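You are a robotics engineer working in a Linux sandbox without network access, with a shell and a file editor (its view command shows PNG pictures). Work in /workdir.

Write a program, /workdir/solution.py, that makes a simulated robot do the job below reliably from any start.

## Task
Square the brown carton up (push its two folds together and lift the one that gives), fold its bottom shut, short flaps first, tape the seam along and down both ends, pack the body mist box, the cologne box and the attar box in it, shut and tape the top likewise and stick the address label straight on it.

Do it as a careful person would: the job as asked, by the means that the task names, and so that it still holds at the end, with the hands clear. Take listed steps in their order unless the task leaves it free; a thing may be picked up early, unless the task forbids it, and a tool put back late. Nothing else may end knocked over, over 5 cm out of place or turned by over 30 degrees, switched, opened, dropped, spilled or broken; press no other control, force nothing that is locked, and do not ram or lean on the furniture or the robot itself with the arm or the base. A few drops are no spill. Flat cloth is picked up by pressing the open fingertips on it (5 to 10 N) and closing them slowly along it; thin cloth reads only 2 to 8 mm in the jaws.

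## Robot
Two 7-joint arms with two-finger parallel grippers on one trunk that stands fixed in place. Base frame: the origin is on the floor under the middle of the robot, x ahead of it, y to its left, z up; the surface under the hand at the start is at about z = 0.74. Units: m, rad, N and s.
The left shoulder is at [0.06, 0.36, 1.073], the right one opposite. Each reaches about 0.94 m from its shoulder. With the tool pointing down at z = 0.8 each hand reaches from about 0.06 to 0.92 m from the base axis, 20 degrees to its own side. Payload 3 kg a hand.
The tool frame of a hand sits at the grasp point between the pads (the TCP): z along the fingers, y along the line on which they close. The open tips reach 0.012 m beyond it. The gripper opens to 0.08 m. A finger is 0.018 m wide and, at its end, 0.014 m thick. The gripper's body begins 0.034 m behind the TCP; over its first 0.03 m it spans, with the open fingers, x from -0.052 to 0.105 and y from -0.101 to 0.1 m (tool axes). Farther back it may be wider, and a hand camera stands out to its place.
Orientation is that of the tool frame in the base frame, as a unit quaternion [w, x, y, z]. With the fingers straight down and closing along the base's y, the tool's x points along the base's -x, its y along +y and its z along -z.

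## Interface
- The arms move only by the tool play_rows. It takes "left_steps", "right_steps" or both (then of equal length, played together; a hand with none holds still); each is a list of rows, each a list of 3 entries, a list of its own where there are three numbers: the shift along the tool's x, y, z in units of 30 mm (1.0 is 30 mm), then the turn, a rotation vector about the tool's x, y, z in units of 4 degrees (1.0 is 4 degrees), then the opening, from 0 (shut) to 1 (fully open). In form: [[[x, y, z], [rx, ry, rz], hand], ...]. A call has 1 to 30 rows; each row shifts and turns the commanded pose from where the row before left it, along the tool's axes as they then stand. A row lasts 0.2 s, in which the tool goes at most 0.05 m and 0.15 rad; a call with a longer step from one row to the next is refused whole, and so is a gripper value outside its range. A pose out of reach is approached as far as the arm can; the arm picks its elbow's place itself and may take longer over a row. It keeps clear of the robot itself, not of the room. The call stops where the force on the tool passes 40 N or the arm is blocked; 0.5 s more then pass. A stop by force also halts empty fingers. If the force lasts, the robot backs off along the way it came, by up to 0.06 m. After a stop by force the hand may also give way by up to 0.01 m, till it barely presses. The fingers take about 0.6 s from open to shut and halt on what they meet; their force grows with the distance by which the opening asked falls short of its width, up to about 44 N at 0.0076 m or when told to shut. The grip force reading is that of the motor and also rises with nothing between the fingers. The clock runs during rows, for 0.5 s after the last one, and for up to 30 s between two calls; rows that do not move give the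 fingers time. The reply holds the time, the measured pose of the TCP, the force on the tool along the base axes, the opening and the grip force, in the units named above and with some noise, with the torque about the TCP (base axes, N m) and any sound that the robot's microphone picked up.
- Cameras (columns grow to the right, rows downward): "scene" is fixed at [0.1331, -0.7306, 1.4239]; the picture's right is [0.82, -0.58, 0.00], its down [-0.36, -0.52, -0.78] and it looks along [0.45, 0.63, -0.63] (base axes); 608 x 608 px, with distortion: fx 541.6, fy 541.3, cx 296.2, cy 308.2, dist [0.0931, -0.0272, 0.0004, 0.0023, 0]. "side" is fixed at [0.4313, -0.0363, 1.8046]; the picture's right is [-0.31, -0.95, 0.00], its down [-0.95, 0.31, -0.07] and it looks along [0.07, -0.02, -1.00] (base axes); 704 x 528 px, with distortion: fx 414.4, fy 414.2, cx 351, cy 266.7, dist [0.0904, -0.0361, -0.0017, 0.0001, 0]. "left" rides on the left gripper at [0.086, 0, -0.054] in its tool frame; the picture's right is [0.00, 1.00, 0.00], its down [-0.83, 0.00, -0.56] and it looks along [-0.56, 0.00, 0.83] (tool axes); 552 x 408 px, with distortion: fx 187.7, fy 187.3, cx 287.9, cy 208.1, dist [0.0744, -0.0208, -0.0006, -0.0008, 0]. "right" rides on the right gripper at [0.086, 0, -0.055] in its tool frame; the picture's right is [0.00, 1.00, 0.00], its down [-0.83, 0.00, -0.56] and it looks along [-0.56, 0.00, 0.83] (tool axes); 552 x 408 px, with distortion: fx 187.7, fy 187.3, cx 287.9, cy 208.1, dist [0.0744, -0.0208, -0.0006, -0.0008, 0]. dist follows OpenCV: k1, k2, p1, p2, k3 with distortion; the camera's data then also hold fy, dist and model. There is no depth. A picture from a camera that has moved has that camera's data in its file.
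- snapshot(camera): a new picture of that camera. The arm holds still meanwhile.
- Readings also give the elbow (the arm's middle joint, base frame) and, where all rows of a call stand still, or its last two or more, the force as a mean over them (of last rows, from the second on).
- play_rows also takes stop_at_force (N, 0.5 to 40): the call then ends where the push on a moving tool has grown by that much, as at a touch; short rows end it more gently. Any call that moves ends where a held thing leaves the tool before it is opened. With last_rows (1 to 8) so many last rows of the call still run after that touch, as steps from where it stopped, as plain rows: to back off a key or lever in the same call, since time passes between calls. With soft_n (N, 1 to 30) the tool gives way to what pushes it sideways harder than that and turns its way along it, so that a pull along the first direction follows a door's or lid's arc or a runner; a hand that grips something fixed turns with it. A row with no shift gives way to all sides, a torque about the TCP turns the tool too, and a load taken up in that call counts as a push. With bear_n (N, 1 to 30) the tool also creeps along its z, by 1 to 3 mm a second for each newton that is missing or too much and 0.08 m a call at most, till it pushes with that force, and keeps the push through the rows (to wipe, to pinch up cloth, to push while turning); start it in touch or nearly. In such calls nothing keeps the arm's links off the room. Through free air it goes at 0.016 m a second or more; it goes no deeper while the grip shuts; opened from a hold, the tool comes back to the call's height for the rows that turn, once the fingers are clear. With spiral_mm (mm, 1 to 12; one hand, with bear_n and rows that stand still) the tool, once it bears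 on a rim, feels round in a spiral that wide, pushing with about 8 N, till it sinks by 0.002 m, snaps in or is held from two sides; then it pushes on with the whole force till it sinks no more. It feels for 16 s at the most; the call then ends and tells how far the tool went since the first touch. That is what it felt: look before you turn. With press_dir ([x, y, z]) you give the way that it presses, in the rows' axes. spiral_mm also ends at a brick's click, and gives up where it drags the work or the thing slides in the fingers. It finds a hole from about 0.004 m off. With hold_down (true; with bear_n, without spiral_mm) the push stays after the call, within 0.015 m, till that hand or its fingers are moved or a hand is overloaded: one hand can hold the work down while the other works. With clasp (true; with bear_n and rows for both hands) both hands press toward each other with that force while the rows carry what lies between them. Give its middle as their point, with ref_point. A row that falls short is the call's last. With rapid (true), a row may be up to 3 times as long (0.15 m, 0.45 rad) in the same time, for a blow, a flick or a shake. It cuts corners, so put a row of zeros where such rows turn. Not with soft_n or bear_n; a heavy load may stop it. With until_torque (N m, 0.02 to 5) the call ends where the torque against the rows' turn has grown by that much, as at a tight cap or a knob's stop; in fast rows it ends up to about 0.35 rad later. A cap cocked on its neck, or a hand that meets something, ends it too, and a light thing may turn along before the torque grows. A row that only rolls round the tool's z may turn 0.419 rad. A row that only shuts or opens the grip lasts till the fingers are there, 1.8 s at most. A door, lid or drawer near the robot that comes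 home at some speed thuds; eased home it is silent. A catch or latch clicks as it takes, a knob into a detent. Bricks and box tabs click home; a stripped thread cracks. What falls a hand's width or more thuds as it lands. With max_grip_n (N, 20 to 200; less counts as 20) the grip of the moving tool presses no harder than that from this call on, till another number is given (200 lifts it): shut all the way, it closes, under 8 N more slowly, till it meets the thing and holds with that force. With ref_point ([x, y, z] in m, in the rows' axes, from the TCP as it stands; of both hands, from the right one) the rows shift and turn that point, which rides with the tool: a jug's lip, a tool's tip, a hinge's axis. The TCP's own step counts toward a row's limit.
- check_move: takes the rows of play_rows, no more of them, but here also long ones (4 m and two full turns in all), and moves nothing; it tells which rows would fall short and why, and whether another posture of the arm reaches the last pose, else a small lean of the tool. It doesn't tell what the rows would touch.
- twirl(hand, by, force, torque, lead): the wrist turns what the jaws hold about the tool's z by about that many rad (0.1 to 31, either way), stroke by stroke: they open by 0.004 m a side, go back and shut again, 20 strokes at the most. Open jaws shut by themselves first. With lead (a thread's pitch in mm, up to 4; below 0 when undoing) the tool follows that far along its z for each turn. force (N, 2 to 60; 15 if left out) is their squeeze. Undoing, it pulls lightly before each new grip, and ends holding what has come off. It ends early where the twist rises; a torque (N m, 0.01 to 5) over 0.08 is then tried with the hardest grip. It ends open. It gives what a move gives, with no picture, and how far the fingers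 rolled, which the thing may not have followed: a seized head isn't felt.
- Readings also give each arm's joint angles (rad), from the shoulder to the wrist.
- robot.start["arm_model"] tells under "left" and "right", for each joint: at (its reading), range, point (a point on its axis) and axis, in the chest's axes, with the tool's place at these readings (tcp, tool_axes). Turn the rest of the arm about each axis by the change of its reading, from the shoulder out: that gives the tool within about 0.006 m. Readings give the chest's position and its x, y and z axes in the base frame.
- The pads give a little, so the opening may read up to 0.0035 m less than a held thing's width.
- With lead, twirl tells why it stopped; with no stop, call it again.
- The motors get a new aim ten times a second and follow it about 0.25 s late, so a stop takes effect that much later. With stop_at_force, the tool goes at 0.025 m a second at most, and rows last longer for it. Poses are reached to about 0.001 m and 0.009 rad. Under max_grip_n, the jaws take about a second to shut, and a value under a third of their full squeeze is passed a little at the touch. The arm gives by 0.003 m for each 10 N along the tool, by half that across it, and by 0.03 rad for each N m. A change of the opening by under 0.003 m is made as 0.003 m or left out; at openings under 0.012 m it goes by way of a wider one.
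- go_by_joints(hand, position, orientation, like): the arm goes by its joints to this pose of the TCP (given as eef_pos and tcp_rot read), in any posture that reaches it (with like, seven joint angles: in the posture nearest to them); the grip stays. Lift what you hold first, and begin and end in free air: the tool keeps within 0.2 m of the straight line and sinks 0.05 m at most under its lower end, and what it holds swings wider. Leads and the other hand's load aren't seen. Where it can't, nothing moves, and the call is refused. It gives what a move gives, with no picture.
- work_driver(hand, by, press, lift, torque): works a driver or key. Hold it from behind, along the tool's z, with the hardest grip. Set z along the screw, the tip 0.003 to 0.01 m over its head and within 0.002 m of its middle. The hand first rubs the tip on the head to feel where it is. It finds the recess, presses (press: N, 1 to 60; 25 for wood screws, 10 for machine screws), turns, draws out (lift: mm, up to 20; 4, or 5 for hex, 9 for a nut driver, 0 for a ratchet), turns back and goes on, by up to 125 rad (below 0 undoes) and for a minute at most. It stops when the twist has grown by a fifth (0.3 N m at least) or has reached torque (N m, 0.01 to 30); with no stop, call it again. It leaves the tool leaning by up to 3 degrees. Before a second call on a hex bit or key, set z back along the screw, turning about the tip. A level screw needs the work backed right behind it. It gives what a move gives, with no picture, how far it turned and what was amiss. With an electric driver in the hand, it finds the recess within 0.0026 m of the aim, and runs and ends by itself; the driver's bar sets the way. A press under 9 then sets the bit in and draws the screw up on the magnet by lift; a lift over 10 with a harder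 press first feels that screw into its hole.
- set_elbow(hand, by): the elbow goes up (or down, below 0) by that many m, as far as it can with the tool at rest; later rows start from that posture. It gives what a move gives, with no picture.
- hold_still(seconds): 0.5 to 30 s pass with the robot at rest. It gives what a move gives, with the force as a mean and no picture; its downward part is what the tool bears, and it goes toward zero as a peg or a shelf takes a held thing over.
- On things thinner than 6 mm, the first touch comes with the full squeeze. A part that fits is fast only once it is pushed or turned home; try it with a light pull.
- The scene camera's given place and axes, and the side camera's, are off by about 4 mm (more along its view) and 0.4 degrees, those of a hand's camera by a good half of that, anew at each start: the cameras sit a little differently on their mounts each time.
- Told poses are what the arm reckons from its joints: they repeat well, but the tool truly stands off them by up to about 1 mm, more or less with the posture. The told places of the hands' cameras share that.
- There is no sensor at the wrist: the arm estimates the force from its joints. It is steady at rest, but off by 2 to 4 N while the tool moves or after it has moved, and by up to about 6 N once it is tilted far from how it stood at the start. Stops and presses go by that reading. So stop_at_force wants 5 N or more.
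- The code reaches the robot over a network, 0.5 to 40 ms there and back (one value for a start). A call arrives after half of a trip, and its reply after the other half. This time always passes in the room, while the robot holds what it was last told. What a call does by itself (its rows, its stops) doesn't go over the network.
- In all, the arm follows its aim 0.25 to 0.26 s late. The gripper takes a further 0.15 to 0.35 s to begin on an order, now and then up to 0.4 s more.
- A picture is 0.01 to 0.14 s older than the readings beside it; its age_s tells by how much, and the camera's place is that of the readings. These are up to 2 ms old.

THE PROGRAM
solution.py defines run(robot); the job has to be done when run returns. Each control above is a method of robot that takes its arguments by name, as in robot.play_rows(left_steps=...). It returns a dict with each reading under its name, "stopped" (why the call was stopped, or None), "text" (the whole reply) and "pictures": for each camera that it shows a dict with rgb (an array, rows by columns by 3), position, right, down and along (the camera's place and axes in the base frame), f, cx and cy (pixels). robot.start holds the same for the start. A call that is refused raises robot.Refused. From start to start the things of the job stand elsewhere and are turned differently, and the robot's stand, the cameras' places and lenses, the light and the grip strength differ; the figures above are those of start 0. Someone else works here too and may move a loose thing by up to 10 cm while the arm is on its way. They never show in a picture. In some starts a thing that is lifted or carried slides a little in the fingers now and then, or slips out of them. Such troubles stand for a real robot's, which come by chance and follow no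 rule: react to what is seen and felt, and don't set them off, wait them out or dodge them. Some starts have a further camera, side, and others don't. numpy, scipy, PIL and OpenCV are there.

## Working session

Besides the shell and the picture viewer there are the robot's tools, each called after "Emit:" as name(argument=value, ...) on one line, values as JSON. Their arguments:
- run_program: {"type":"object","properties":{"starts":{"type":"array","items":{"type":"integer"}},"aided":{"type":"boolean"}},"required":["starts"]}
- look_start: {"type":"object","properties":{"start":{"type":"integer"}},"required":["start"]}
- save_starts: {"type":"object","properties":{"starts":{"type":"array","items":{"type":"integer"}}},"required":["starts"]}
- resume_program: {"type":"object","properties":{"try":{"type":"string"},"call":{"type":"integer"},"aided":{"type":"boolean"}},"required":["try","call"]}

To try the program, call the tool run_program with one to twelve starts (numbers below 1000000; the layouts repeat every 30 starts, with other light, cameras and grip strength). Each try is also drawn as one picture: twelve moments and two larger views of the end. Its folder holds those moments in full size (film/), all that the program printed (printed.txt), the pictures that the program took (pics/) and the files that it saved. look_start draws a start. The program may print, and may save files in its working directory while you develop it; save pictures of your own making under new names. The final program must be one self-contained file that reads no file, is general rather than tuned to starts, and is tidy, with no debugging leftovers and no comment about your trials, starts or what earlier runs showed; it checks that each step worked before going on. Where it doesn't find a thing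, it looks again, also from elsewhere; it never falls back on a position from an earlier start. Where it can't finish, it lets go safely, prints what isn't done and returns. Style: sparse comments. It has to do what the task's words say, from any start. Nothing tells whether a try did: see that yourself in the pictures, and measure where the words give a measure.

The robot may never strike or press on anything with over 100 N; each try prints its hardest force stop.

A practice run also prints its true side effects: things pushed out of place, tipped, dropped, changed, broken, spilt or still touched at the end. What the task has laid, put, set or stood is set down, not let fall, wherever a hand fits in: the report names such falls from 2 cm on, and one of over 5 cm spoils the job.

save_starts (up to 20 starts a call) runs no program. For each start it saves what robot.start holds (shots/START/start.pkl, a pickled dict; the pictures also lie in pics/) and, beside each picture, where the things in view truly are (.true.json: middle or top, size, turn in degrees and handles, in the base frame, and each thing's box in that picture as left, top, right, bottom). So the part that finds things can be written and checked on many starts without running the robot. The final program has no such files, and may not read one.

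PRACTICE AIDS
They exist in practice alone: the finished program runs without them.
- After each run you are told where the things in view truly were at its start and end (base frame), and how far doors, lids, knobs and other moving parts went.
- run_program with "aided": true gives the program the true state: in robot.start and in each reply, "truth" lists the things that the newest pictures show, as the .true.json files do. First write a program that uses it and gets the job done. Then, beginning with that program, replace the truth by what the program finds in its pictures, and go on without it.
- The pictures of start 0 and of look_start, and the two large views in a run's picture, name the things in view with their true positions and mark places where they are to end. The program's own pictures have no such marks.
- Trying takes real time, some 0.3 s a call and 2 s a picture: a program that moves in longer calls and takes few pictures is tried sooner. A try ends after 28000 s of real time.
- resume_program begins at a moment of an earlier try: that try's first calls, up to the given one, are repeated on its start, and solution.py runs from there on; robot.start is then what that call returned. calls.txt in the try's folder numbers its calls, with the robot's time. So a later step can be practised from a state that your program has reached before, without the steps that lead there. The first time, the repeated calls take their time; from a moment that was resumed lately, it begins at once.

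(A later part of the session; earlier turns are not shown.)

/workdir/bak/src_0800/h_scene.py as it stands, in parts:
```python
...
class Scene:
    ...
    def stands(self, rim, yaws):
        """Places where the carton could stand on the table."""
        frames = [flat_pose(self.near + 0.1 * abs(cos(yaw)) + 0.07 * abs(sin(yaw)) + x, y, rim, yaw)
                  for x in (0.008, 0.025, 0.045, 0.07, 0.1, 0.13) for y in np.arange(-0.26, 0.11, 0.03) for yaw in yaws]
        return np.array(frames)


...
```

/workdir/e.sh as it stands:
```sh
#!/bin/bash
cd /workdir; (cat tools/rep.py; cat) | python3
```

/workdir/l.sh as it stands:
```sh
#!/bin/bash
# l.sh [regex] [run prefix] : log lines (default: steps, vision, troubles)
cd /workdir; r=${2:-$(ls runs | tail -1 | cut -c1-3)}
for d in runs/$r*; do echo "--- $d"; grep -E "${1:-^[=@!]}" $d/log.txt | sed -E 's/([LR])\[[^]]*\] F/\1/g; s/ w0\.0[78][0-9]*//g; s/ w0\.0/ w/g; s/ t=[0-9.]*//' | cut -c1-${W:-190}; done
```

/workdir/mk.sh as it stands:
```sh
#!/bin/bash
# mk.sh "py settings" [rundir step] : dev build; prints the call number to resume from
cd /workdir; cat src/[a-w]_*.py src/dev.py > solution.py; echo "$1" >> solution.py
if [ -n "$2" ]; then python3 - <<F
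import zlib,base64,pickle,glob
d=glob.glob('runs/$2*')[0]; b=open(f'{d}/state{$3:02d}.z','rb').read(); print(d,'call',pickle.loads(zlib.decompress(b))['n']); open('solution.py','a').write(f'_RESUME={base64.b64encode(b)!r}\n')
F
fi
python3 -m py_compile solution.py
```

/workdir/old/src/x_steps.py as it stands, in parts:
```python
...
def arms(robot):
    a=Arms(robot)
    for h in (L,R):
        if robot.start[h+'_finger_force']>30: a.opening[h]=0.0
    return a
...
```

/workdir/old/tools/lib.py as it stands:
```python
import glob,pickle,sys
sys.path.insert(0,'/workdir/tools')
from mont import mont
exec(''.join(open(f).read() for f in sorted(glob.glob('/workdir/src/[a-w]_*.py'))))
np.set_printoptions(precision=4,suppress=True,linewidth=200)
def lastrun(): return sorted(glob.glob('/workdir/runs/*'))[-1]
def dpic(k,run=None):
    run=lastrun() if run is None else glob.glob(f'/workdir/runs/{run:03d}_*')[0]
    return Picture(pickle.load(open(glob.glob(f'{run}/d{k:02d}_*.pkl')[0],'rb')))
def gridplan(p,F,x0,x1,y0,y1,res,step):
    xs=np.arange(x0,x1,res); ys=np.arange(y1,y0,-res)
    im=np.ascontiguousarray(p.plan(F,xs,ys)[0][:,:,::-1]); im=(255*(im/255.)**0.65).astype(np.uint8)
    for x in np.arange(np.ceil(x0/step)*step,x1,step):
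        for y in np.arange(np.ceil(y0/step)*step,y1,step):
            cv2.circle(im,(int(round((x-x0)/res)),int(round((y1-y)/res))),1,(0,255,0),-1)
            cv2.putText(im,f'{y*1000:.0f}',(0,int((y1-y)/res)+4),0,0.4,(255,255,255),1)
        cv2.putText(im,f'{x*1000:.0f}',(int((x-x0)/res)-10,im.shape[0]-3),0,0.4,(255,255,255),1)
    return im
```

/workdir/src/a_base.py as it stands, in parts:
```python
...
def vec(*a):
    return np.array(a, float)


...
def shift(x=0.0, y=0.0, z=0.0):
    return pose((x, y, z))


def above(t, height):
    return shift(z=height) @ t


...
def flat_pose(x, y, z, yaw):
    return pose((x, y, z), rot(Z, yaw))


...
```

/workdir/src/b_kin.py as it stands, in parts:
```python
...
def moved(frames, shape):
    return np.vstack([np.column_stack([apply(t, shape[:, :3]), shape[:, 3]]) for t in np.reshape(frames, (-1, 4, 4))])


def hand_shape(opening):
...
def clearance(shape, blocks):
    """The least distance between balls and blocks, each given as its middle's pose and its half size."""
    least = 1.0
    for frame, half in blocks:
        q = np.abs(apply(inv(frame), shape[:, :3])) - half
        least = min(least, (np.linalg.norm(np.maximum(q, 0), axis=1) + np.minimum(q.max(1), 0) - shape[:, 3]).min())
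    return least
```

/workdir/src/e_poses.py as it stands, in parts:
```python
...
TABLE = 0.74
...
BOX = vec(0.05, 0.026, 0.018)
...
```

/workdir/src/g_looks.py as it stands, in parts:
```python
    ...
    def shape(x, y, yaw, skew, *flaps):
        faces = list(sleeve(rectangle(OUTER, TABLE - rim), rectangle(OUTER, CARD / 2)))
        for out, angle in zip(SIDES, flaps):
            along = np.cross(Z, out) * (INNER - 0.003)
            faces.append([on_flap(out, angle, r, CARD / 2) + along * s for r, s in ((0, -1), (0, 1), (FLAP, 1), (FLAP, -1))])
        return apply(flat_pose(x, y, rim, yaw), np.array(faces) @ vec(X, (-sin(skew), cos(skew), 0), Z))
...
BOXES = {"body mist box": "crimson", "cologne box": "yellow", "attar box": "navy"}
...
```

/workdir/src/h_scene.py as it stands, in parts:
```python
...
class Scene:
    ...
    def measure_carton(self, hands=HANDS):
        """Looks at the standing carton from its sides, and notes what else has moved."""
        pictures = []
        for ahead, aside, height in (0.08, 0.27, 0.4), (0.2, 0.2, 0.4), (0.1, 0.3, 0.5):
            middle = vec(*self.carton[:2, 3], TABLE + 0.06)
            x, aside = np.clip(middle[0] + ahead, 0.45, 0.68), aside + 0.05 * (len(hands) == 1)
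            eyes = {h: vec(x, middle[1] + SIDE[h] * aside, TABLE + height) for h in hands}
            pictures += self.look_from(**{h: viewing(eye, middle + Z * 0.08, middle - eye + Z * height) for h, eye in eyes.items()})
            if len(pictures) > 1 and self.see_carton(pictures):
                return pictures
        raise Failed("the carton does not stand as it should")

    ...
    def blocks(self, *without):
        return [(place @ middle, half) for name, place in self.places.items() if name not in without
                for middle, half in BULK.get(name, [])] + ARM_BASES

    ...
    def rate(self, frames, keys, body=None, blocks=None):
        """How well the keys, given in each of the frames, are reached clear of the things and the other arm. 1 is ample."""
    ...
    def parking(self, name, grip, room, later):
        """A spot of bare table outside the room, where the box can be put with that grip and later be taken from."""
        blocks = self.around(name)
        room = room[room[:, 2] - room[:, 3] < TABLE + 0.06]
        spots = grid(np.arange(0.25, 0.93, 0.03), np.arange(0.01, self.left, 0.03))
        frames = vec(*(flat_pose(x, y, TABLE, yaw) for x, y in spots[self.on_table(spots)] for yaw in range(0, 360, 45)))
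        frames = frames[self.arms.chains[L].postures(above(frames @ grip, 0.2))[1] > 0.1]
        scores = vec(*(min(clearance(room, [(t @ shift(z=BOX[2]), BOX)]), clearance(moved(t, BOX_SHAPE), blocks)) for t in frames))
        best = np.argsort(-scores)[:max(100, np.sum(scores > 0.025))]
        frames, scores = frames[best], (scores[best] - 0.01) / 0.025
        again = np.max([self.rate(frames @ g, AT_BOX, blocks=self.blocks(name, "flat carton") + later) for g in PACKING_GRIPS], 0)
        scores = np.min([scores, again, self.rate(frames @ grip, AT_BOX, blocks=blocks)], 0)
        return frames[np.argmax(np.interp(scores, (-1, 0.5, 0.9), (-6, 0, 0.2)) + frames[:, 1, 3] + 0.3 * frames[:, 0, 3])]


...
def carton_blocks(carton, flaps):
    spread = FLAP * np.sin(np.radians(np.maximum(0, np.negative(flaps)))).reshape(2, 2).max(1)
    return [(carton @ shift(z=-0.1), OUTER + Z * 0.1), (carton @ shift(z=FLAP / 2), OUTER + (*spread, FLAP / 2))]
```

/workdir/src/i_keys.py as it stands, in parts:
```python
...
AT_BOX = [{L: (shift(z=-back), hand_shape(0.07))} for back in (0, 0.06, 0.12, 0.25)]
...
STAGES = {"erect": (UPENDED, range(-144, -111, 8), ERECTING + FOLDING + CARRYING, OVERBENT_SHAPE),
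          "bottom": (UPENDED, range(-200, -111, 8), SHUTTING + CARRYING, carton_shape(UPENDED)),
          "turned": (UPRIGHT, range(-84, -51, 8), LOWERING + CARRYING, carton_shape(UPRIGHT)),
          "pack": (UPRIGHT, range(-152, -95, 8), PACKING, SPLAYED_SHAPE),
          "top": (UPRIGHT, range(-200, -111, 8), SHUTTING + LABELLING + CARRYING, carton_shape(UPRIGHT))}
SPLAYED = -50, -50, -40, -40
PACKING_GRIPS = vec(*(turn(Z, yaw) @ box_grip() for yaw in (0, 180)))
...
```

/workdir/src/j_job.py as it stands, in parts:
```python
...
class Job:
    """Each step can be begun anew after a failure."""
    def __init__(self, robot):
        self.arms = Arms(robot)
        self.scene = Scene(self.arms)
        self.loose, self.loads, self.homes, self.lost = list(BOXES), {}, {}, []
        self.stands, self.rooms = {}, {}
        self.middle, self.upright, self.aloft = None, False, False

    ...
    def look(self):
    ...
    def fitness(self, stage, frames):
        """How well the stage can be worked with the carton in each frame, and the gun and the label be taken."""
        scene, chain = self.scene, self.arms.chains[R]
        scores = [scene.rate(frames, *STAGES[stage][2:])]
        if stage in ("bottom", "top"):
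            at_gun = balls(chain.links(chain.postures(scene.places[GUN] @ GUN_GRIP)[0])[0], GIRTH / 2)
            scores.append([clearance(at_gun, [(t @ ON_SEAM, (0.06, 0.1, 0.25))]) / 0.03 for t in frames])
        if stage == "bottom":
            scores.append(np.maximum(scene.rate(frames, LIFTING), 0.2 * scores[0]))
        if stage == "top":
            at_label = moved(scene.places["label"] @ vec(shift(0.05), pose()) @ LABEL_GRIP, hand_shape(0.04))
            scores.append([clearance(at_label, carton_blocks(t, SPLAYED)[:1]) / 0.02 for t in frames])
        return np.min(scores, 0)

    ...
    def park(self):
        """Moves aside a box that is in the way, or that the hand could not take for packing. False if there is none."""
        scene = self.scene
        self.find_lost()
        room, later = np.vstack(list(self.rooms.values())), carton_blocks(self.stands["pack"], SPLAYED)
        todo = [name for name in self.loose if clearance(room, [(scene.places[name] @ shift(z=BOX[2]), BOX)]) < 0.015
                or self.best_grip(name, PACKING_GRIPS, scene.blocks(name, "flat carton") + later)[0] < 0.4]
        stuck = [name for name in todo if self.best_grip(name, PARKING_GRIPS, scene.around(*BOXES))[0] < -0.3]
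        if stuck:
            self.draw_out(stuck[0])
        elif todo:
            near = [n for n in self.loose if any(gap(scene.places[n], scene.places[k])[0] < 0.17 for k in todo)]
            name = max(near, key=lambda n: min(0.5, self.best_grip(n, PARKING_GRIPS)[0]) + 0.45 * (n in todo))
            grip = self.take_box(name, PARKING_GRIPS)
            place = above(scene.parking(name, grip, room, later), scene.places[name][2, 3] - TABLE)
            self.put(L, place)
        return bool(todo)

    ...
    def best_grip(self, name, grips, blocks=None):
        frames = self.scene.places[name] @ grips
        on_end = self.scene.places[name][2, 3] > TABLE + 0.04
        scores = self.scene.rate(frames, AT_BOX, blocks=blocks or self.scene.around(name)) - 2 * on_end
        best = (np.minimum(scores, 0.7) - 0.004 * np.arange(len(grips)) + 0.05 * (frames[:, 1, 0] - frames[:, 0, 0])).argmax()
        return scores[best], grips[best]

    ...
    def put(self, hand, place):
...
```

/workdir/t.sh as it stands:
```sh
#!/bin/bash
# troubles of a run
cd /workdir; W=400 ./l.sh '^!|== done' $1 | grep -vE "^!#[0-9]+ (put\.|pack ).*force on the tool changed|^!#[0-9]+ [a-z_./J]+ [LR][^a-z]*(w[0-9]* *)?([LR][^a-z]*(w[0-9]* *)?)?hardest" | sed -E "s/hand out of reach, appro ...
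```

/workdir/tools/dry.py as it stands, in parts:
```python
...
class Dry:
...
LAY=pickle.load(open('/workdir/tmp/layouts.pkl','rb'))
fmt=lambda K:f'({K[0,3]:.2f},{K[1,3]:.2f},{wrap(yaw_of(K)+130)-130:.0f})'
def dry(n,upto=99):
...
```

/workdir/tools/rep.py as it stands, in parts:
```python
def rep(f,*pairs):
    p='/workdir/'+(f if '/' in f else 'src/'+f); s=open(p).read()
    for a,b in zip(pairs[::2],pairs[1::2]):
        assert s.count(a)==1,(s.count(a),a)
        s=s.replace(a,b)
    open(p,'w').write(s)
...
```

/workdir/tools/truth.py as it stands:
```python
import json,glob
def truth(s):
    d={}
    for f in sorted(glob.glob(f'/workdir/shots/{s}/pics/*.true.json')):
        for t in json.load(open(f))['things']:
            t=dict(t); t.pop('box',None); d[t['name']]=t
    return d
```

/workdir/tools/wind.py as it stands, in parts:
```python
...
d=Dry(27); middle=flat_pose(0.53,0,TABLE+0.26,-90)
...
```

```bash
cd /workdir && cat tools/stubs.py; cat > tools/parks.py <<'E'
import sys; __name__='x'; exec(open('/workdir/tools/dry.py').read())
_park=Job.park
def park(self):
    sc=self.scene; room, later = np.vstack(list(self.rooms.values())), carton_blocks(self.stands["pack"], SPLAYED)
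    print(self.arms.robot.step,*[f"{n[:4]}{fmt(sc.places[n])} c{clearance(room, [(sc.places[n] @ shift(z=BOX[2]), BOX)]):.3f} g{self.best_grip(n, PACKING_GRIPS, sc.blocks(n, 'flat carton') + later)[0]:.2f}" for n in self.loose])
    return _park(self)
Job.park=park
for n in sys.argv[1:]: print(dry(int(n),int(os.environ.get('UPTO',99))))
E
OMP_NUM_THREADS=1 UPTO=7 timeout 550 python3 tools/parks.py 26; python3 -c "
import pickle,numpy as np
L=pickle.load(open('/workdir/tmp/layouts.pkl','rb'))[26]
for k,v in L.items(): print(k, np.round(v[:2,3],3) if np.ndim(v)==2 and np.shape(v)==(4,4) else v)"
```

```text
def need(c,t): pass
def _shoot(self,*hands): self.arms.robot.pics+=len(hands); return [None]*len(hands)
def _table(self,p): b=np.uint8(LAYOUT['bare']); self.near,self.left,self.top=LAYOUT['near'],LAYOUT['left'],cv2.fillConvexPoly(b,cv2.convexHull(cv2.findNonZero(b)),1)>0
def _see(self,name,pictures,within=9):
    if name not in self.places: self.places[name]=LAYOUT['places'][name]
    if name=='label': self.places['feeder']=self.places[name]
    return True
Scene.shoot,Scene.see_table,Scene.see=_shoot,_table,_see
Scene.see_carton=lambda self,p: True
def _press(self,starts,towards,force,give,reach=0.012,first=0.0):
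    d=first+force*give; self.move(**starts,speed=0.05); self.move(**{h:pose(towards[h]*d)@starts[h] for h in starts},speed=0.015,rest=4); return {h:d for h in starts}
Arms.press=_press
Job.check_load=lambda *a: None
def _hold(self,start,force): self.arms.move(above(start,-0.003),speed=0.02,rest=12)
Job.hold=_hold
def _rpress(self,p,force):
    self.point=p; self.arms.move(right=self.hand(p,force),speed=0.03,spin=0.25,rest=2); self.arms.heard='rip'+'snap'*(p==CUTTING[2]); return force
Roller.press=_rpress
Scene.still_there=lambda self,n,*h: True
_share=share; share=lambda *a: np.ones(3)
def _taped(self,_f=Scene.is_taped):
    try: _f(self)
    except AttributeError: return True
Scene.is_taped=_taped
def _label(self,frame,_f=Scene.see_label):
    try: _f(self,frame)
    except AttributeError: pass
    self.nl=getattr(self,'nl',0)+1; return None if self.nl==1 else pose()
Scene.see_label=_label
def _grip(self,hands,opening,force=200,_g=Arms.grip):
    w=sys._getframe(1).f_locals.get('widths'); _g(self,hands,w[1]-0.005 if w else opening,force)
Arms.grip=_grip
Job.attempt=lambda self,step: step()

Scene.between_hands=lambda self,f: True
1 body(0.61,0.05,34) c-0.016 g-1.00 colo(0.77,0.07,6) c-0.007 g-1.00 atta(0.67,0.17,-80) c-0.016 g-1.00
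1 body(0.82,0.34,-45) c0.056 g1.00 colo(0.77,0.07,6) c-0.007 g-1.00 atta(0.67,0.17,-80) c-0.016 g-1.00
1 body(0.82,0.34,-45) c0.056 g0.86 colo(0.70,0.34,-135) c0.022 g0.86 atta(0.67,0.17,-80) c-0.016 g-1.00
1 body(0.82,0.34,-45) c0.056 g0.00 colo(0.70,0.34,-135) c0.022 g0.46 atta(0.76,0.28,-135) c0.012 g0.46
1 body(0.82,0.34,-45) c0.056 g-0.00 colo(0.70,0.34,-135) c0.022 g0.46 atta(0.76,0.28,45) c0.012 g0.46
1 body(0.82,0.34,-45) c0.056 g-0.00 colo(0.70,0.34,-135) c0.022 g0.46 atta(0.76,0.28,45) c0.012 g0.46
3 body(0.82,0.34,-45) c0.056 g-0.00 colo(0.70,0.34,-135) c0.022 g0.46 atta(0.76,0.28,45) c0.012 g0.46
3 body(0.82,0.34,-45) c0.056 g-0.00 colo(0.70,0.34,-135) c0.022 g0.46 atta(0.76,0.28,45) c0.012 g0.46
3 body(0.82,0.34,-45) c0.056 g-0.00 colo(0.70,0.34,-135) c0.022 g0.46 atta(0.76,0.28,45) c0.012 g0.46
3 body(0.82,0.34,-45) c0.056 g-0.00 colo(0.70,0.34,-135) c0.022 g0.46 atta(0.76,0.28,45) c0.012 g0.46
3 body(0.82,0.34,-45) c0.056 g-0.00 colo(0.70,0.34,-135) c0.022 g0.46 atta(0.76,0.28,45) c0.012 g0.46
3 body(0.82,0.34,-45) c0.056 g-0.00 colo(0.70,0.34,-135) c0.022 g0.46 atta(0.76,0.28,45) c0.012 g0.46
3 body(0.82,0.34,-45) c0.056 g-0.00 colo(0.70,0.34,-135) c0.022 g0.46 atta(0.76,0.28,45) c0.012 g0.46
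3 body(0.82,0.34,-45) c0.056 g-0.00 colo(0.70,0.34,-135) c0.022 g0.46 atta(0.76,0.28,45) c0.012 g0.46
3 body(0.82,0.34,-45) c0.056 g-0.00 colo(0.70,0.34,-135) c0.022 g0.46 atta(0.76,0.28,45) c0.012 g0.46
3 body(0.82,0.34,-45) c0.056 g-0.00 colo(0.70,0.34,-135) c0.022 g0.46 atta(0.76,0.28,45) c0.012 g0.46
3 body(0.82,0.34,-45) c0.056 g-0.00 colo(0.70,0.34,-135) c0.022 g0.46 atta(0.76,0.28,45) c0.012 g0.46
3 body(0.82,0.34,-45) c0.056 g-0.00 colo(0.70,0.34,-135) c0.022 g0.46 atta(0.76,0.28,45) c0.012 g0.46
5 body(0.82,0.34,-45) c0.056 g-0.00 colo(0.70,0.34,-135) c0.022 g0.46 atta(0.76,0.28,45) c0.012 g0.46
5 body(0.82,0.34,-45) c0.056 g-0.00 colo(0.70,0.34,-135) c0.022 g0.46 atta(0.76,0.28,45) c0.012 g0.46
5 body(0.82,0.34,-45) c0.056 g-0.00 colo(0.70,0.34,-135) c0.022 g0.46 atta(0.76,0.28,45) c0.012 g0.46
5 body(0.82,0.34,-45) c0.056 g-0.00 colo(0.70,0.34,-135) c0.022 g0.46 atta(0.76,0.28,45) c0.012 g0.46
5 body(0.82,0.34,-45) c0.056 g-0.00 colo(0.70,0.34,-135) c0.022 g0.46 atta(0.76,0.28,45) c0.012 g0.46
5 body(0.82,0.34,-45) c0.056 g-0.00 colo(0.70,0.34,-135) c0.022 g0.46 atta(0.76,0.28,45) c0.012 g0.46
5 body(0.82,0.34,-45) c0.056 g-0.00 colo(0.70,0.34,-135) c0.022 g0.46 atta(0.76,0.28,45) c0.012 g0.46
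5 body(0.82,0.34,-45) c0.056 g-0.00 colo(0.70,0.34,-135) c0.022 g0.46 atta(0.76,0.28,45) c0.012 g0.46
5 body(0.82,0.34,-45) c0.056 g-0.00 colo(0.70,0.34,-135) c0.022 g0.46 atta(0.76,0.28,45) c0.012 g0.46
5 body(0.82,0.34,-45) c0.056 g-0.00 colo(0.70,0.34,-135) c0.022 g0.46 atta(0.76,0.28,45) c0.012 g0.46
5 body(0.82,0.34,-45) c0.056 g-0.00 colo(0.70,0.34,-135) c0.022 g0.46 atta(0.76,0.28,45) c0.012 g0.46
5 body(0.82,0.34,-45) c0.056 g-0.00 colo(0.70,0.34,-135) c0.022 g0.46 atta(0.76,0.28,45) c0.012 g0.46
6 body(0.82,0.34,-45) c0.110 g-0.00 colo(0.70,0.34,-135) c0.050 g0.46 atta(0.76,0.28,45) c0.054 g0.46
6 body(0.82,0.34,-45) c0.110 g-0.00 colo(0.67,0.34,-135) c0.029 g-0.44 atta(0.76,0.28,45) c0.054 g0.86
6 body(0.82,0.34,-45) c0.110 g-0.00 colo(0.67,0.34,-135) c0.029 g-0.44 atta(0.76,0.28,45) c0.054 g0.86
6 body(0.82,0.34,-45) c0.110 g-0.00 colo(0.67,0.34,-135) c0.029 g-0.44 atta(0.76,0.28,45) c0.054 g0.86
6 body(0.82,0.34,-45) c0.110 g-0.00 colo(0.67,0.34,-135) c0.029 g-0.44 atta(0.76,0.28,45) c0.054 g0.86
6 body(0.82,0.34,-45) c0.110 g-0.00 colo(0.67,0.34,-135) c0.029 g-0.44 atta(0.76,0.28,45) c0.054 g0.86
== 26 near 0.53 t=1116 calls=714 pics=71 jumps=18 cpu=61 b(0.65,-0.03,-192)0.1 e(0.65,-0.08,-128)1.0 p(0.60,0.14,-139)1.0 t(0.60,-0.08,-200)0.6 t(0.60,-0.08,-84)1.0
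places {'tape gun': array([[ 0.97649392,  0.21554493,  0.        ,  0.81328684],
       [-0.21554493,  0.97649392,  0.        , -0.54622067],
       [ 0.        ,  0.        ,  1.        ,  0.74      ],
       [ 0.        ,  0.        ,  0.        ,  1.        ]]), 'label': array([[ 0.1760156 ,  0.98438738,  0.        ,  0.85693478],
       [-0.98438738,  0.1760156 ,  0.        , -0.07610617],
       [ 0.        ,  0.        ,  1.        ,  0.74      ],
       [ 0.        ,  0.        ,  0.        ,  1.        ]]), 'feeder': array([[ 0.1760156 ,  0.98438738,  0.        ,  0.85693478],
       [-0.98438738,  0.1760156 ,  0.        , -0.07610617],
       [ 0.        ,  0.        ,  1.        ,  0.74      ],
       [ 0.        ,  0.        ,  0.        ,  1.        ]]), 'leaflet': array([[ 0.11503958,  0.99336091,  0.        ,  1.15124356],
       [-0.99336091,  0.11503958,  0.        , -0.33278678],
       [ 0.        ,  0.        ,  1.        ,  0.74      ],
       [ 0.        ,  0.        ,  0.        ,  1.        ]]), 'flat carton': array([[-0.19400083,  0.98100136,  0.        ,  0.64151273],
       [-0.98100136, -0.19400083,  0.        , -0.28272475],
       [ 0.        ,  0.        ,  1.        ,  0.74      ],
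       [ 0.        ,  0.        ,  0.        ,  1.        ]]), 'body mist box': array([[ 0.83032801, -0.55727498,  0.        ,  0.60984636],
       [ 0.55727498,  0.83032801,  0.        ,  0.05086626],
       [ 0.        ,  0.        ,  1.        ,  0.74      ],
       [ 0.        ,  0.        ,  0.        ,  1.        ]]), 'cologne box': array([[ 0.99456593, -0.10410867,  0.        ,  0.76687991],
       [ 0.10410867,  0.99456593,  0.        ,  0.06891938],
       [ 0.        ,  0.        ,  1.        ,  0.74      ],
       [ 0.        ,  0.        ,  0.        ,  1.        ]]), 'attar box': array([[ 0.18189045,  0.9833188 ,  0.        ,  0.66500308],
       [-0.9833188 ,  0.18189045,  0.        ,  0.17381995],
       [ 0.        ,  0.        ,  1.        ,  0.74      ],
       [ 0.        ,  0.        ,  0.        ,  1.        ]])}
near 0.5250000000000004
left 0.43500000000000116
bare [[False False False ... False False False]
 [False False False ... False False False]
 [False False False ... False False False]
 ...
 [False False False ... False False False]
 [False False False ... False False False]
 [False False False ... False False False]]
```

```bash
cd /workdir && ./e.sh <<'E'
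rep('j_job.py','''        todo = [name for name in self.loose if clearance(room, [(scene.places[name] @ shift(z=BOX[2]), BOX)]) < 0.015
                or self.best_grip(name, PACKING_GRIPS, scene.blocks(name, "flat carton") + later)[0] < 0.4]
''','''        todo, kept = [], {}
        for name in self.loose:
            place, (score, grip) = scene.places[name], self.best_grip(name, PACKING_GRIPS, scene.blocks(name, "flat carton") + later)
            if min(score, clearance(room, [(place @ shift(z=BOX[2]), BOX)]) / 0.04) < 0.4 * (place is not self.parked.get(name)):
                todo.append(name)
            else:
                kept[name] = moved(place @ grip, hand_shape(0.07))
''','''            place = above(scene.parking(name, grip, room, later), scene.places[name][2, 3] - TABLE)
            self.put(L, place)
''','''            room = np.vstack([room, *(hand for other, hand in kept.items() if other != name)])
            self.parked[name] = above(scene.parking(name, grip, room, later), scene.places[name][2, 3] - TABLE)
            self.put(L, self.parked[name])
''','self.stands, self.rooms = {}, {}','self.stands, self.rooms, self.parked = {}, {}, {}')
rep('h_scene.py','''"""Looks at the standing carton from its sides, and notes what else has moved."""''','''"""Looks at the standing carton from its sides."""''')
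E
OMP_NUM_THREADS=1 UPTO=7 timeout 550 python3 tools/parks.py 26
```

```text
1 body(0.61,0.05,34) c-0.016 g-1.00 colo(0.77,0.07,6) c-0.007 g-1.00 atta(0.67,0.17,-80) c-0.016 g-1.00
1 body(0.82,0.34,-45) c0.056 g1.00 colo(0.77,0.07,6) c-0.007 g-1.00 atta(0.67,0.17,-80) c-0.016 g-1.00
1 body(0.82,0.34,-45) c0.056 g1.00 colo(0.70,0.34,-270) c0.028 g0.25 atta(0.67,0.17,-80) c-0.016 g-1.00
1 body(0.82,0.34,-45) c0.056 g1.00 colo(0.70,0.34,-270) c0.028 g0.25 atta(0.61,0.34,-45) c0.022 g-0.09
1 body(0.82,0.34,-45) c0.056 g1.00 colo(0.70,0.34,-270) c0.028 g0.25 atta(0.61,0.34,-45) c0.022 g-0.09
1 body(0.82,0.34,-45) c0.056 g1.00 colo(0.70,0.34,-270) c0.028 g0.25 atta(0.61,0.34,-45) c0.022 g-0.09
3 body(0.82,0.34,-45) c0.056 g1.00 colo(0.70,0.34,-270) c0.028 g0.25 atta(0.61,0.34,-45) c0.022 g-0.09
3 body(0.82,0.34,-45) c0.056 g1.00 colo(0.70,0.34,-270) c0.028 g0.25 atta(0.61,0.34,-45) c0.022 g-0.09
3 body(0.82,0.34,-45) c0.056 g1.00 colo(0.70,0.34,-270) c0.028 g0.25 atta(0.61,0.34,-45) c0.022 g-0.09
3 body(0.82,0.34,-45) c0.056 g1.00 colo(0.70,0.34,-270) c0.028 g0.25 atta(0.61,0.34,-45) c0.022 g-0.09
3 body(0.82,0.34,-45) c0.056 g1.00 colo(0.70,0.34,-270) c0.028 g0.25 atta(0.61,0.34,-45) c0.022 g-0.09
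3 body(0.82,0.34,-45) c0.056 g1.00 colo(0.70,0.34,-270) c0.028 g0.25 atta(0.61,0.34,-45) c0.022 g-0.09
3 body(0.82,0.34,-45) c0.056 g1.00 colo(0.70,0.34,-270) c0.028 g0.25 atta(0.61,0.34,-45) c0.022 g-0.09
3 body(0.82,0.34,-45) c0.056 g1.00 colo(0.70,0.34,-270) c0.028 g0.25 atta(0.61,0.34,-45) c0.022 g-0.09
3 body(0.82,0.34,-45) c0.056 g1.00 colo(0.70,0.34,-270) c0.028 g0.25 atta(0.61,0.34,-45) c0.022 g-0.09
3 body(0.82,0.34,-45) c0.056 g1.00 colo(0.70,0.34,-270) c0.028 g0.25 atta(0.61,0.34,-45) c0.022 g-0.09
3 body(0.82,0.34,-45) c0.056 g1.00 colo(0.70,0.34,-270) c0.028 g0.25 atta(0.61,0.34,-45) c0.022 g-0.09
3 body(0.82,0.34,-45) c0.056 g1.00 colo(0.70,0.34,-270) c0.028 g0.25 atta(0.61,0.34,-45) c0.022 g-0.09
5 body(0.82,0.34,-45) c0.056 g1.00 colo(0.70,0.34,-270) c0.028 g0.25 atta(0.61,0.34,-45) c0.022 g-0.09
5 body(0.82,0.34,-45) c0.056 g1.00 colo(0.70,0.34,-270) c0.028 g0.25 atta(0.61,0.34,-45) c0.022 g-0.09
5 body(0.82,0.34,-45) c0.056 g1.00 colo(0.70,0.34,-270) c0.028 g0.25 atta(0.61,0.34,-45) c0.022 g-0.09
5 body(0.82,0.34,-45) c0.056 g1.00 colo(0.70,0.34,-270) c0.028 g0.25 atta(0.61,0.34,-45) c0.022 g-0.09
5 body(0.82,0.34,-45) c0.056 g1.00 colo(0.70,0.34,-270) c0.028 g0.25 atta(0.61,0.34,-45) c0.022 g-0.09
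5 body(0.82,0.34,-45) c0.056 g1.00 colo(0.70,0.34,-270) c0.028 g0.25 atta(0.61,0.34,-45) c0.022 g-0.09
5 body(0.82,0.34,-45) c0.056 g1.00 colo(0.70,0.34,-270) c0.028 g0.25 atta(0.61,0.34,-45) c0.022 g-0.09
5 body(0.82,0.34,-45) c0.056 g1.00 colo(0.70,0.34,-270) c0.028 g0.25 atta(0.61,0.34,-45) c0.022 g-0.09
5 body(0.82,0.34,-45) c0.056 g1.00 colo(0.70,0.34,-270) c0.028 g0.25 atta(0.61,0.34,-45) c0.022 g-0.09
5 body(0.82,0.34,-45) c0.056 g1.00 colo(0.70,0.34,-270) c0.028 g0.25 atta(0.61,0.34,-45) c0.022 g-0.09
5 body(0.82,0.34,-45) c0.056 g1.00 colo(0.70,0.34,-270) c0.028 g0.25 atta(0.61,0.34,-45) c0.022 g-0.09
5 body(0.82,0.34,-45) c0.056 g1.00 colo(0.70,0.34,-270) c0.028 g0.25 atta(0.61,0.34,-45) c0.022 g-0.09
== 26 near 0.53 t=980 calls=623 pics=65 jumps=15 cpu=46 b(0.65,-0.03,-192)0.1 e(0.65,-0.08,-128)1.0 p(0.60,0.14,-139)1.0 t(0.60,-0.08,-200)0.6 t(0.60,-0.08,-84)1.0
  5.grasp:317<take l.neck-K=6
  5.grasp:318<take l.neck-K=6
  5.take:335<take_box l.neck-K=7
  5.carry:360<put l.neck-K=7
  5.put:367<park l.neck-K=7
  5.put:368<park l.neck-K=6
  5.put:370<park l.neck-K=6
```

```bash
cd /workdir && cat > tmp/pm.py <<'E'
import sys; __name__='x'; exec(open('/workdir/tools/dry.py').read())
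n=26; LAYOUT=LAY[n]; d=Dry(n); job=Job(d); d.job=job; d.step=0; job.look(); sc=job.scene
later=carton_blocks(job.stands['pack'],SPLAYED); xs=np.arange(0.58,0.93,0.03); ys=np.arange(0.40,0.2,-0.03)
ch=lambda a:'.' if a<=0 else '#' if a>=1 else str(int(a*10))
for blocks in (sc.blocks('flat carton',*BOXES)+later, sc.blocks('flat carton',*BOXES)):
  print('yaw 0 45 ...')
  for x in xs[::-1]:
    print(f'{x:.2f}',*[''.join(map(ch,sc.rate(vec(*(flat_pose(x,y,TABLE,a) for y in ys))@PACKING_GRIPS[0],AT_BOX,blocks=blocks))) for a in range(0,360,45)])
rim,yaws,keys,body=STAGES['pack']; ys=np.arange(0.2,-0.3,-0.03)
print(list(yaws))
for x in (0.68,0.65,0.62,0.60,0.58):
    print(x,*[''.join(map(ch,sc.rate(vec(*(flat_pose(x,y,rim,a) for y in ys)),keys,body))) for a in yaws])
E
OMP_NUM_THREADS=1 python3 tmp/pm.py
```

```text
yaw 0 45 ...
0.91 ....... ....... ....... ....... ....... ....... ....... .......
0.88 ....... ....... ....... ....... ....... ....... ....... .......
0.85 ....... ....... ....... 67776.. ###9... 771.... ....... .......
0.82 ....... ....... 899998. ###7... ##7.... #...... 9983... .......
0.79 677652. #####93 ####7.. ##5.... #9..... ....... ##1.... .......
0.76 ####0.. #####1. ###5... #3..... #3..... ....... #...... .......
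0.73 ###.... ####... ###.... 6...... 1...... ....... ....... .......
0.70 #9..... ###.... ##2.... #...... ....... ....... ....... .......
0.67 7...... #9..... #7..... #...... ....... ....... ....... .......
0.64 ....... #...... #4..... #2..... ....... ....... ....... .......
0.61 ....... #...... ##..... ##..... 7...... ....... ....... .......
0.58 ....... 8...... ##6.... ###.... #5..... ....... ....... .......
yaw 0 45 ...
0.91 ....... ....... ....... ....... ....... ....... ....... .......
0.88 ....... ....... ....... ....... ....... ....... ....... .......
0.85 ....... ....... ....... 6777653 #####86 777641. ....... .......
0.82 ....... ....... 8999986 ####### ####### ####### 998753. .......
0.79 6776530 #####97 ####### ####### ####### ####### ######8 .......
0.76 ####### ####### ####### ####### ####### ####### ######8 .......
0.73 ####### ####### ####### ####### ####### ####### #####97 .......
0.70 ####### ####### ####### ####### ####### ####### #####86 .......
0.67 ####### ####### ####### ####### ####### ####### #####85 ......0
0.64 ####### ####### ####### ####### ####### ####### ####974 ......0
0.61 ####### ####### ####### ####### ####### ####### ####963 ......0
0.58 ####### ####### ####### ####### ####### ####### ####852 ......1
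[-152, -144, -136, -128, -120, -112, -104, -96]
0.68 ................. ................. ................. ................. ................. ................. ................. .................
0.65 ................. ................. ................. ................. ................. ................. ................. .................
0.62 ................. 1................ ..241............ .....1........... ................. ................. ................. .................
0.6 52............... #9740............ .597542.......... ...321........... ................. ................. ................. .................
0.58 ##851............ ####961.......... 6#975320......... ..5320........... ................. ................. ................. .................
```

```bash
cd /workdir && ./e.sh <<'E'
rep('h_scene.py','np.arange(0.01, self.left, 0.03))','np.arange(self.left - 0.071, 0, -0.03))')
E
grep -n "^CELL\|^XS\|^YS" src/*.py; OMP_NUM_THREADS=1 UPTO=7 timeout 550 python3 tools/parks.py 26 | uniq
```

```text
src/f_cam.py:7:CELL = 0.005
src/f_cam.py:8:XS, YS = np.arange(0.1, 1.15, CELL), np.arange(-0.95, 0.65, CELL)
1 body(0.61,0.05,34) c-0.016 g-1.00 colo(0.77,0.07,6) c-0.007 g-1.00 atta(0.67,0.17,-80) c-0.016 g-1.00
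1 body(0.82,0.36,-45) c0.069 g1.00 colo(0.77,0.07,6) c-0.007 g-1.00 atta(0.67,0.17,-80) c-0.016 g-1.00
1 body(0.82,0.36,-45) c0.069 g1.00 colo(0.70,0.36,-90) c0.028 g1.00 atta(0.67,0.17,-80) c-0.016 g-1.00
1 body(0.82,0.36,-45) c0.069 g1.00 colo(0.70,0.36,-90) c0.028 g1.00 atta(0.61,0.36,-45) c0.022 g1.00
3 body(0.82,0.36,-45) c0.069 g1.00 colo(0.70,0.36,-90) c0.028 g1.00 atta(0.61,0.36,-45) c0.022 g1.00
5 body(0.82,0.36,-45) c0.069 g1.00 colo(0.70,0.36,-90) c0.028 g1.00 atta(0.61,0.36,-45) c0.022 g1.00
== 26 near 0.53 t=484 calls=236 pics=38 jumps=14 cpu=18 b(0.65,-0.03,-192)0.1 e(0.65,-0.08,-128)1.0 p(0.60,0.14,-139)1.0 t(0.60,-0.08,-200)0.6 t(0.60,-0.08,-84)1.0
```

```bash
cd /workdir && ./e.sh <<'E'
rep('j_job.py','0.2 * scores[0]))','scores[0] - 0.8))')
E
OMP_NUM_THREADS=1 timeout 550 python3 tools/parks.py 26 | uniq
```

```text
1 body(0.61,0.05,34) c-0.016 g-1.00 colo(0.77,0.07,6) c-0.016 g-1.00 atta(0.67,0.17,-80) c-0.016 g-1.00
1 body(0.82,0.36,-45) c0.069 g1.00 colo(0.77,0.07,6) c-0.016 g-1.00 atta(0.67,0.17,-80) c-0.016 g-1.00
1 body(0.82,0.36,-45) c0.069 g1.00 colo(0.70,0.36,-90) c0.028 g1.00 atta(0.67,0.17,-80) c-0.016 g-1.00
1 body(0.82,0.36,-45) c0.069 g1.00 colo(0.70,0.36,-90) c0.028 g1.00 atta(0.61,0.36,-45) c0.022 g1.00
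3 body(0.82,0.36,-45) c0.069 g1.00 colo(0.70,0.36,-90) c0.028 g1.00 atta(0.61,0.36,-45) c0.022 g1.00
5 body(0.82,0.36,-45) c0.069 g1.00 colo(0.70,0.36,-90) c0.028 g1.00 atta(0.61,0.36,-45) c0.022 g1.00
10
== 26 near 0.53 t=868 calls=428 pics=65 jumps=25 cpu=25 b(0.65,0.04,-200)0.7 e(0.65,-0.08,-128)1.0 p(0.60,0.14,-139)1.0 t(0.60,-0.08,-200)0.6 t(0.60,-0.08,-84)1.0
```

```bash
cd /workdir && ./mk.sh "_FAILS=6; _PEEK=(1,3,4,8,11)" && (OMP_NUM_THREADS=1 nohup python3 tools/dry.py > tmp/dry.txt 2>&1 &) ; nproc
```

```text
2
```

Emit:
run_program(starts=[56], aided=true)

```text
start 56: the program ran to its end; ended at 671 s after 375 calls; force stops 0; side effects: cologne box was let fall 2 cm into its place; picture: runs/069_start56/film.png
truly, at the start (base frame, m): brown carton middle [0.655, -0.212, 0.742], turned -102.0 degrees; body mist box middle [0.61, 0.053, 0.758], turned -56.0 degrees; brown carton inside top [0.612, -0.203, 0.813], turned -102.0 degrees; cologne box middle [0.767, 0.071, 0.758], turned -84.0 degrees; attar box middle [0.665, 0.176, 0.758], turned -170.0 degrees; address label middle [0.857, -0.075, 0.815], turned -80.0 degrees; brown carton back bottom flap middle [0.542, -0.331, 0.751], turned to 0.0 degrees (shut 90.0, open 0.0); brown carton front bottom flap middle [0.571, -0.194, 0.742], turned to 0.0 degrees (shut 90.0, open 0.0); brown carton left bottom flap middle [0.581, -0.166, 0.748], turned to 0.0 degrees (shut 90.0, open 0.0); brown carton right bottom flap middle [0.54, -0.362, 0.744], turned to -0.0 degrees (shut 90.0, open 0.0); brown carton back wall middle [0.626, -0.349, 0.751], turned to 178.0 degrees (shut 90.0, open 0.0); brown carton left wall middle [0.661, -0.183, 0.748], turned to 2.0 degrees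 (shut 90.0, open 0.0); brown carton right wall middle [0.62, -0.379, 0.744], turned to 2.0 degrees (shut 90.0, open 0.0); brown carton back top flap middle [0.711, -0.367, 0.751], turned to 0.0 degrees (shut 90.0, open 0.0); brown carton left top flap middle [0.742, -0.2, 0.748], turned to 0.0 degrees (shut 90.0, open 0.0); brown carton front top flap middle [0.74, -0.23, 0.742], turned to 0.0 degrees (shut 90.0, open 0.0)
truly, at the end (base frame, m): brown carton middle [0.639, 0.099, 0.792], turned -137.0 degrees; body mist box middle [0.549, 0.121, 0.765], turned -142.0 degrees; brown carton inside top [0.59, 0.151, 0.748], turned -137.0 degrees; cologne box middle [0.63, 0.193, 0.765], turned -134.0 degrees; attar box middle [0.609, 0.363, 0.758], turned -135.0 degrees; address label middle [0.857, -0.075, 0.815], turned -80.0 degrees; brown carton back top flap middle [0.53, 0.225, 0.87], turned to -40.1 degrees (shut 90.0, open 0.0); brown carton left top flap middle [0.688, 0.241, 0.861], turned to -51.3 degrees (shut 90.0, open 0.0); brown carton back wall middle [0.546, 0.208, 0.792], turned to 87.4 degrees (shut 90.0, open 0.0); brown carton right top flap middle [0.497, 0.066, 0.861], turned to -51.2 degrees (shut 90.0, open 0.0); brown carton left wall middle [0.667, 0.223, 0.792], turned to 92.6 degrees (shut 90.0, open 0.0); brown carton front top flap middle [0.655, 0.082, 0.87], turned to -40.8 degrees (shut 90.0, open 0.0); brown carton right wall middle [0.518, 0.084, 0.792], turned to 92.6 degrees (shut 90.0, open 0.0); brown carton back bottom flap middle [0.57, 0.182, 0.742], turned to 90.2 degrees (shut 90.0, open 0.0); brown carton left bottom flap middle [0.639, 0.2, 0.746], turned to 89.8 degrees (shut 90.0, open 0.0); brown carton right bottom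 flap middle [0.545, 0.107, 0.746], turned to 89.8 degrees (shut 90.0, open 0.0)
truly, parts that move: brown carton back bottom flap turns from 90 (shut) to 0 (open) degrees: 0 at the start, -1.2 to 90.4 on the way, 90.2 at the end; brown carton front bottom flap turns from 90 (shut) to 0 (open) degrees: 0 at the start, -1.2 to 90.3 on the way, 90.2 at the end; brown carton left bottom flap turns from 90 (shut) to 0 (open) degrees: 0 at the start, 0 to 153.2 on the way, 89.8 at the end; brown carton right bottom flap turns from 90 (shut) to 0 (open) degrees: -0 at the start, -0.1 to 153.7 on the way, 89.8 at the end; brown carton back wall turns from 90 (shut) to 0 (open) degrees: 178 at the start, 45 to 178 on the way, 87.4 at the end; brown carton left wall turns from 90 (shut) to 0 (open) degrees: 2 at the start, 2 to 135 on the way, 92.6 at the end; brown carton right wall turns from 90 (shut) to 0 (open) degrees: 2 at the start, 2 to 135 on the way, 92.6 at the end; brown carton back top flap turns from 90 (shut) to 0 (open) degrees: 0 at the start, -78.2 to 7.8 on the way, -40.1 at the end
Stopped at 8 packing the attar box the attar box lies where it cannot be taken for packing
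```

```bash
cd /workdir && ./t.sh 069; grep -E "^@|^==" runs/069_start56/log.txt | cut -c1-150 | tail -52; ls runs/069_start56/ | grep -E "after|fail" | grep png
```

```text
--- runs/069_start56
!FAILED the attar box lies where it cannot be taken for packing pack take_box take hover <lambda> choose_grip
!FAILED the attar box lies where it cannot be taken for packing pack take_box take hover <lambda> choose_grip
!FAILED the attar box lies where it cannot be taken for packing pack take_box take hover <lambda> choose_grip
!FAILED the attar box lies where it cannot be taken for packing pack take_box take hover <lambda> choose_grip
!FAILED the attar box lies where it cannot be taken for packing pack take_box take hover <lambda> choose_grip
!FAILED the attar box lies where it cannot be taken for packing pack take_box take hover <lambda> choose_grip
!STOP 8 Failed('the attar box lies where it cannot be taken for packing')
== 0 finding the things call 0 real 0
@see tape gun s0.89 0.95 (0.812,-0.545,-13) err -1,-1,-1.0
@see label s0.87 1.00 (0.856,-0.075,-80) err -1,-0,-0.1
@see leaflet s0.82 0.74 (1.149,-0.332,-84)
@see flat carton s0.82 0.91 (0.641,-0.281,-101) err 0,-1,0.6
@see body mist box s0.56 0.96 0.43 0.90 0.33 (0.609,0.053,34) err -1,-0,0.4
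@see cologne box s0.49 0.98 0.98 0.47 0.33 (0.766,0.070,6) err -1,-1,-0.1
@see attar box s0.56 0.79 0.78 0.75 0.11 (0.664,0.175,-80) err -1,-1,0.4
== 1 squaring the carton up call 7 real 20 b(0.651,0.040,160) e(0.650,-0.080,-128) p(0.604,0.141,-139) t(0.601,-0.080,160) t(0.600,-0.080,-84)
@see flat carton s0.85 0.85 (0.640,-0.280,-102) err -0,-0,0.4
@see body mist box s0.73 0.89 0.88 0.08 0.39 (0.611,0.053,34) err 1,0,-0.4
@still_there 8 body mist box left 0.85 True
@see cologne box s0.70 0.95 0.99 0.15 0.32 (0.768,0.071,6) err 1,0,0.3
@still_there 10 cologne box left 0.99 True
@see attar box s0.74 0.80 0.16 0.83 0.29 (0.666,0.177,-79) err 1,1,0.9
@still_there 12 attar box left 0.01 False
@see attar box s0.66 0.90 0.45 0.12 0.39 (0.722,0.175,-79) err -0,1,0.4
@see attar box s0.75 0.86 0.10 0.42 0.35 (0.722,0.175,-79) err 0,1,0.1
@still_there 15 attar box left 0.97 True
@see flat carton s0.89 0.86 (0.650,-0.252,-100) err -0,0,-0.1
@between_hands 19 True
== 2 folding the short bottom flaps call 114 real 230
@carton 22 s0.25 0.88 0.13 (0.648,-0.077,-128) err 0,3,0.2 skew 6 [-1, -3, -1, -2]
@carton 24 s0.37 0.89 0.89 (0.649,-0.077,-127) err 0,1,-0.6 skew -0 [79, 80, -2, -3]
== 3 shutting and taping the bottom call 125 real 252
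@carton 26 s0.36 0.91 0.90 (0.649,-0.077,-127) err 0,1,-0.7 skew -0 [78, 80, -2, -3]
@carton 28 s0.37 0.77 0.78 (0.650,0.041,159) err 1,0,-1.1 skew 3 [79, 80, -1, -2]
@carton 30 s0.40 0.76 0.76 (0.648,0.040,157) err 1,1,-2.0 skew 3 [76, 76, 49, 50]
@carton 32 s0.54 0.83 0.84 (0.651,0.034,158) err 2,4,-0.8 skew 4 [90, 86, 90, 88]
@see tape gun s0.94 0.82 (0.814,-0.543,-11) err 1,1,0.6
@still_there 34 tape gun right 0.93 True
@is_taped 36 True
== 4 turning the carton over call 238 real 550
@carton 39 s0.48 0.80 0.82 (0.651,0.031,156) err -0,0,-2.8 skew 4 [82, 82, 82, 81]
@carton 41 s0.45 0.89 0.88 (0.627,-0.106,-128) err 1,1,0.3 skew 0 [82, 81, 85, 84]
== 5 opening the top call 274 real 639
@carton 44 s0.39 0.69 0.70 (0.599,-0.078,-83) err 0,3,0.3 skew -4 [1, -4, -1, 0]
@carton 46 s0.36 0.77 0.78 (0.604,0.141,-139) err 1,2,-0.3 skew -4 [-1, 0, -2, -2]
@carton 48 s0.27 0.63 0.05 (0.592,0.155,-137) err -2,2,-0.5 skew -2 [-51, -49, -38, -43]
== 6 packing the body mist box call 305 real 714
@see body mist box s0.72 0.99 0.96 0.99 0.36 (0.821,0.364,-45) err 1,1,0.1
@still_there 50 body mist box left 1.00 True
@is_packed 51 body mist box True
== 7 packing the cologne box call 324 real 746
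@see cologne box s0.64 0.96 0.95 0.95 0.40 (0.700,0.365,-90) err 0,1,-0.2
@still_there 53 cologne box left 0.96 True
@is_packed 54 cologne box True
== 8 packing the attar box call 345 real 781
d020_after1_scene.png
d037_after3_scene.png
d042_after4_scene.png
d055_fail_scene.png
d056_fail_scene.png
d057_fail_scene.png
d058_fail_scene.png
d059_fail_scene.png
d060_fail_scene.png
```

```bash
cd /workdir && grep -E "^!?#(24[0-9]|25[0-4]) " runs/069_start56/log.txt | cut -c1-230;  grep -E "^!?#(29[0-9]|30[0-4]) " runs/069_start56/log.txt | cut -c1-230
```

```text
#242 swivel.turn_over t=443.0 L[0.6967,0.1332,1.0492] F[1,0,-1] w0.0796 R[0.6057,-0.0704,1.0495] F[-2,2,0] w0.08 
#243 swivel.turn_over t=444.9 L[0.6962,0.1334,0.8952] F[1,0,0] w0.0796 R[0.606,-0.0707,0.8947] F[1,-1,-1] w0.08 
#244 swivel.turn_over t=446.3 L[0.6878,0.1158,0.895] F[2,0,-1] w0.0796 R[0.6135,-0.0532,0.8944] F[0,-1,-2] w0.08 
#245 swivel.turn_over t=447.8 L[0.6859,0.1103,0.8952] F[3,4,1] w0.0796 R[0.6168,-0.0481,0.8941] F[0,-3,-1] w0.08 | carton=[677,98,861]y156t90
#246 swivel.turn_over t=449.0 L[0.6859,0.1114,0.8954] F[4,6,0] w0.0796 R[0.6176,-0.0475,0.894] F[-2,-6,-1] w0.08 
#247 swivel.turn_over t=450.1 L[0.6867,0.1115,0.8951] F[4,8,0] w0.0796 R[0.6176,-0.047,0.8939] F[-2,-6,-1] w0.08 
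#248 swivel.turn_over t=451.2 L[0.6868,0.1117,0.8951] F[5,8,0] w0.0796 R[0.6175,-0.0468,0.8937] F[-3,-7,-1] w0.08 
#249 swivel.turn_over t=452.4 L[0.6872,0.1122,0.8951] F[5,10,0] w0.0796 R[0.6182,-0.0462,0.8937] F[-4,-8,0] w0.08 | carton=[678,100,861]y156t90
#250 swivel.turn_over t=456.3 L[0.6117,0.0343,0.9021] F[-3,8,0] w0.0796 R[0.6892,-0.1198,0.9031] F[4,-10,-2] w0.08 | carton=[567,-4,861]y-153t90
#251 swivel.turn_over t=460.2 L[0.5612,-0.0117,0.8943] F[0,-1,1] w0.0796 R[0.7373,-0.1482,0.8946] F[0,0,0] w0.08 | carton=[568,-66,861]y-128t90
#252 look_from.measure_carton t=462.2 L[0.5618,-0.0112,1.0502] F[1,-1,1] w0.0796 R[0.7375,-0.1488,1.0497] F[1,0,-2] w0.08 
#253 look_from.measure_carton t=465.1 L[0.6692,0.095,1.104] F[1,0,0] w0.0796 R[0.6695,-0.2545,1.1044] F[0,0,-2] w0.08 
#254 look_from.measure_carton/J t=466.7 L[0.6694,0.0953,1.1045] F[1,1,0] w0.0796 
#290 splay t=542.5 L[0.5692,0.1808,0.9894] F[1,-1,0] w0.0396 R[0.6392,0.0997,0.9896] F[2,1,-2] w0.04 
#291 splay t=544.0 L[0.5691,0.182,0.9086] F[1,0,0] w0.0396 R[0.64,0.0998,0.908] F[0,-2,1] w0.04 
#292 splay t=549.2 L[0.5228,0.2364,0.8682] F[2,-1,4] w0.0396 R[0.6867,0.0459,0.8688] F[-1,2,0] w0.0398 | carton=[642,87,792]y-139t90 bt=-78 ft=-79
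#293 splay t=551.1 L[0.5446,0.2106,0.9111] F[1,0,0] w0.0396 R[0.6642,0.0717,0.9105] F[-2,1,0] w0.0398 | carton=[633,96,792]y-139t90 bt=-40 ft=-41
#294 splay t=552.5 L[0.5444,0.2113,0.99] F[1,1,-1] w0.0396 R[0.665,0.0704,0.9894] F[-1,2,-4] w0.04 
#295 splay t=556.5 L[0.6638,0.1921,0.99] F[1,1,-1] w0.0396 R[0.546,0.0886,0.9902] F[0,0,-1] w0.04 
#296 splay/J t=558.3 L[0.6637,0.1915,0.9897] F[1,0,-1] w0.0396 
#297 splay/J t=559.7 R[0.5455,0.0892,0.9904] F[-2,1,0] w0.04 
#298 splay t=561.2 L[0.6645,0.1915,0.9056] F[1,0,0] w0.0396 R[0.5455,0.0894,0.9052] F[1,1,-4] w0.04 
#299 splay t=566.4 L[0.7227,0.2424,0.8483] F[0,-1,3] w0.0396 R[0.4866,0.0394,0.848] F[0,0,3] w0.0398 | carton=[640,99,792]y-137t90 lt=-98 rt=-98
#300 splay t=568.5 L[0.7002,0.2236,0.9042] F[0,0,-1] w0.0396 R[0.5081,0.0582,0.9036] F[-1,0,-2] w0.04 | lt=-51 rt=-51
#301 look_from.measure_carton t=570.2 L[0.7003,0.2239,1.0497] F[1,1,-1] w0.0396 R[0.5085,0.0577,1.0501] F[-1,0,-3] w0.04 
#302 look_from.measure_carton t=572.6 L[0.6544,0.3181,1.1063] F[1,0,-1] w0.0796 R[0.6545,-0.0369,1.1062] F[-2,1,-2] w0.08 
```

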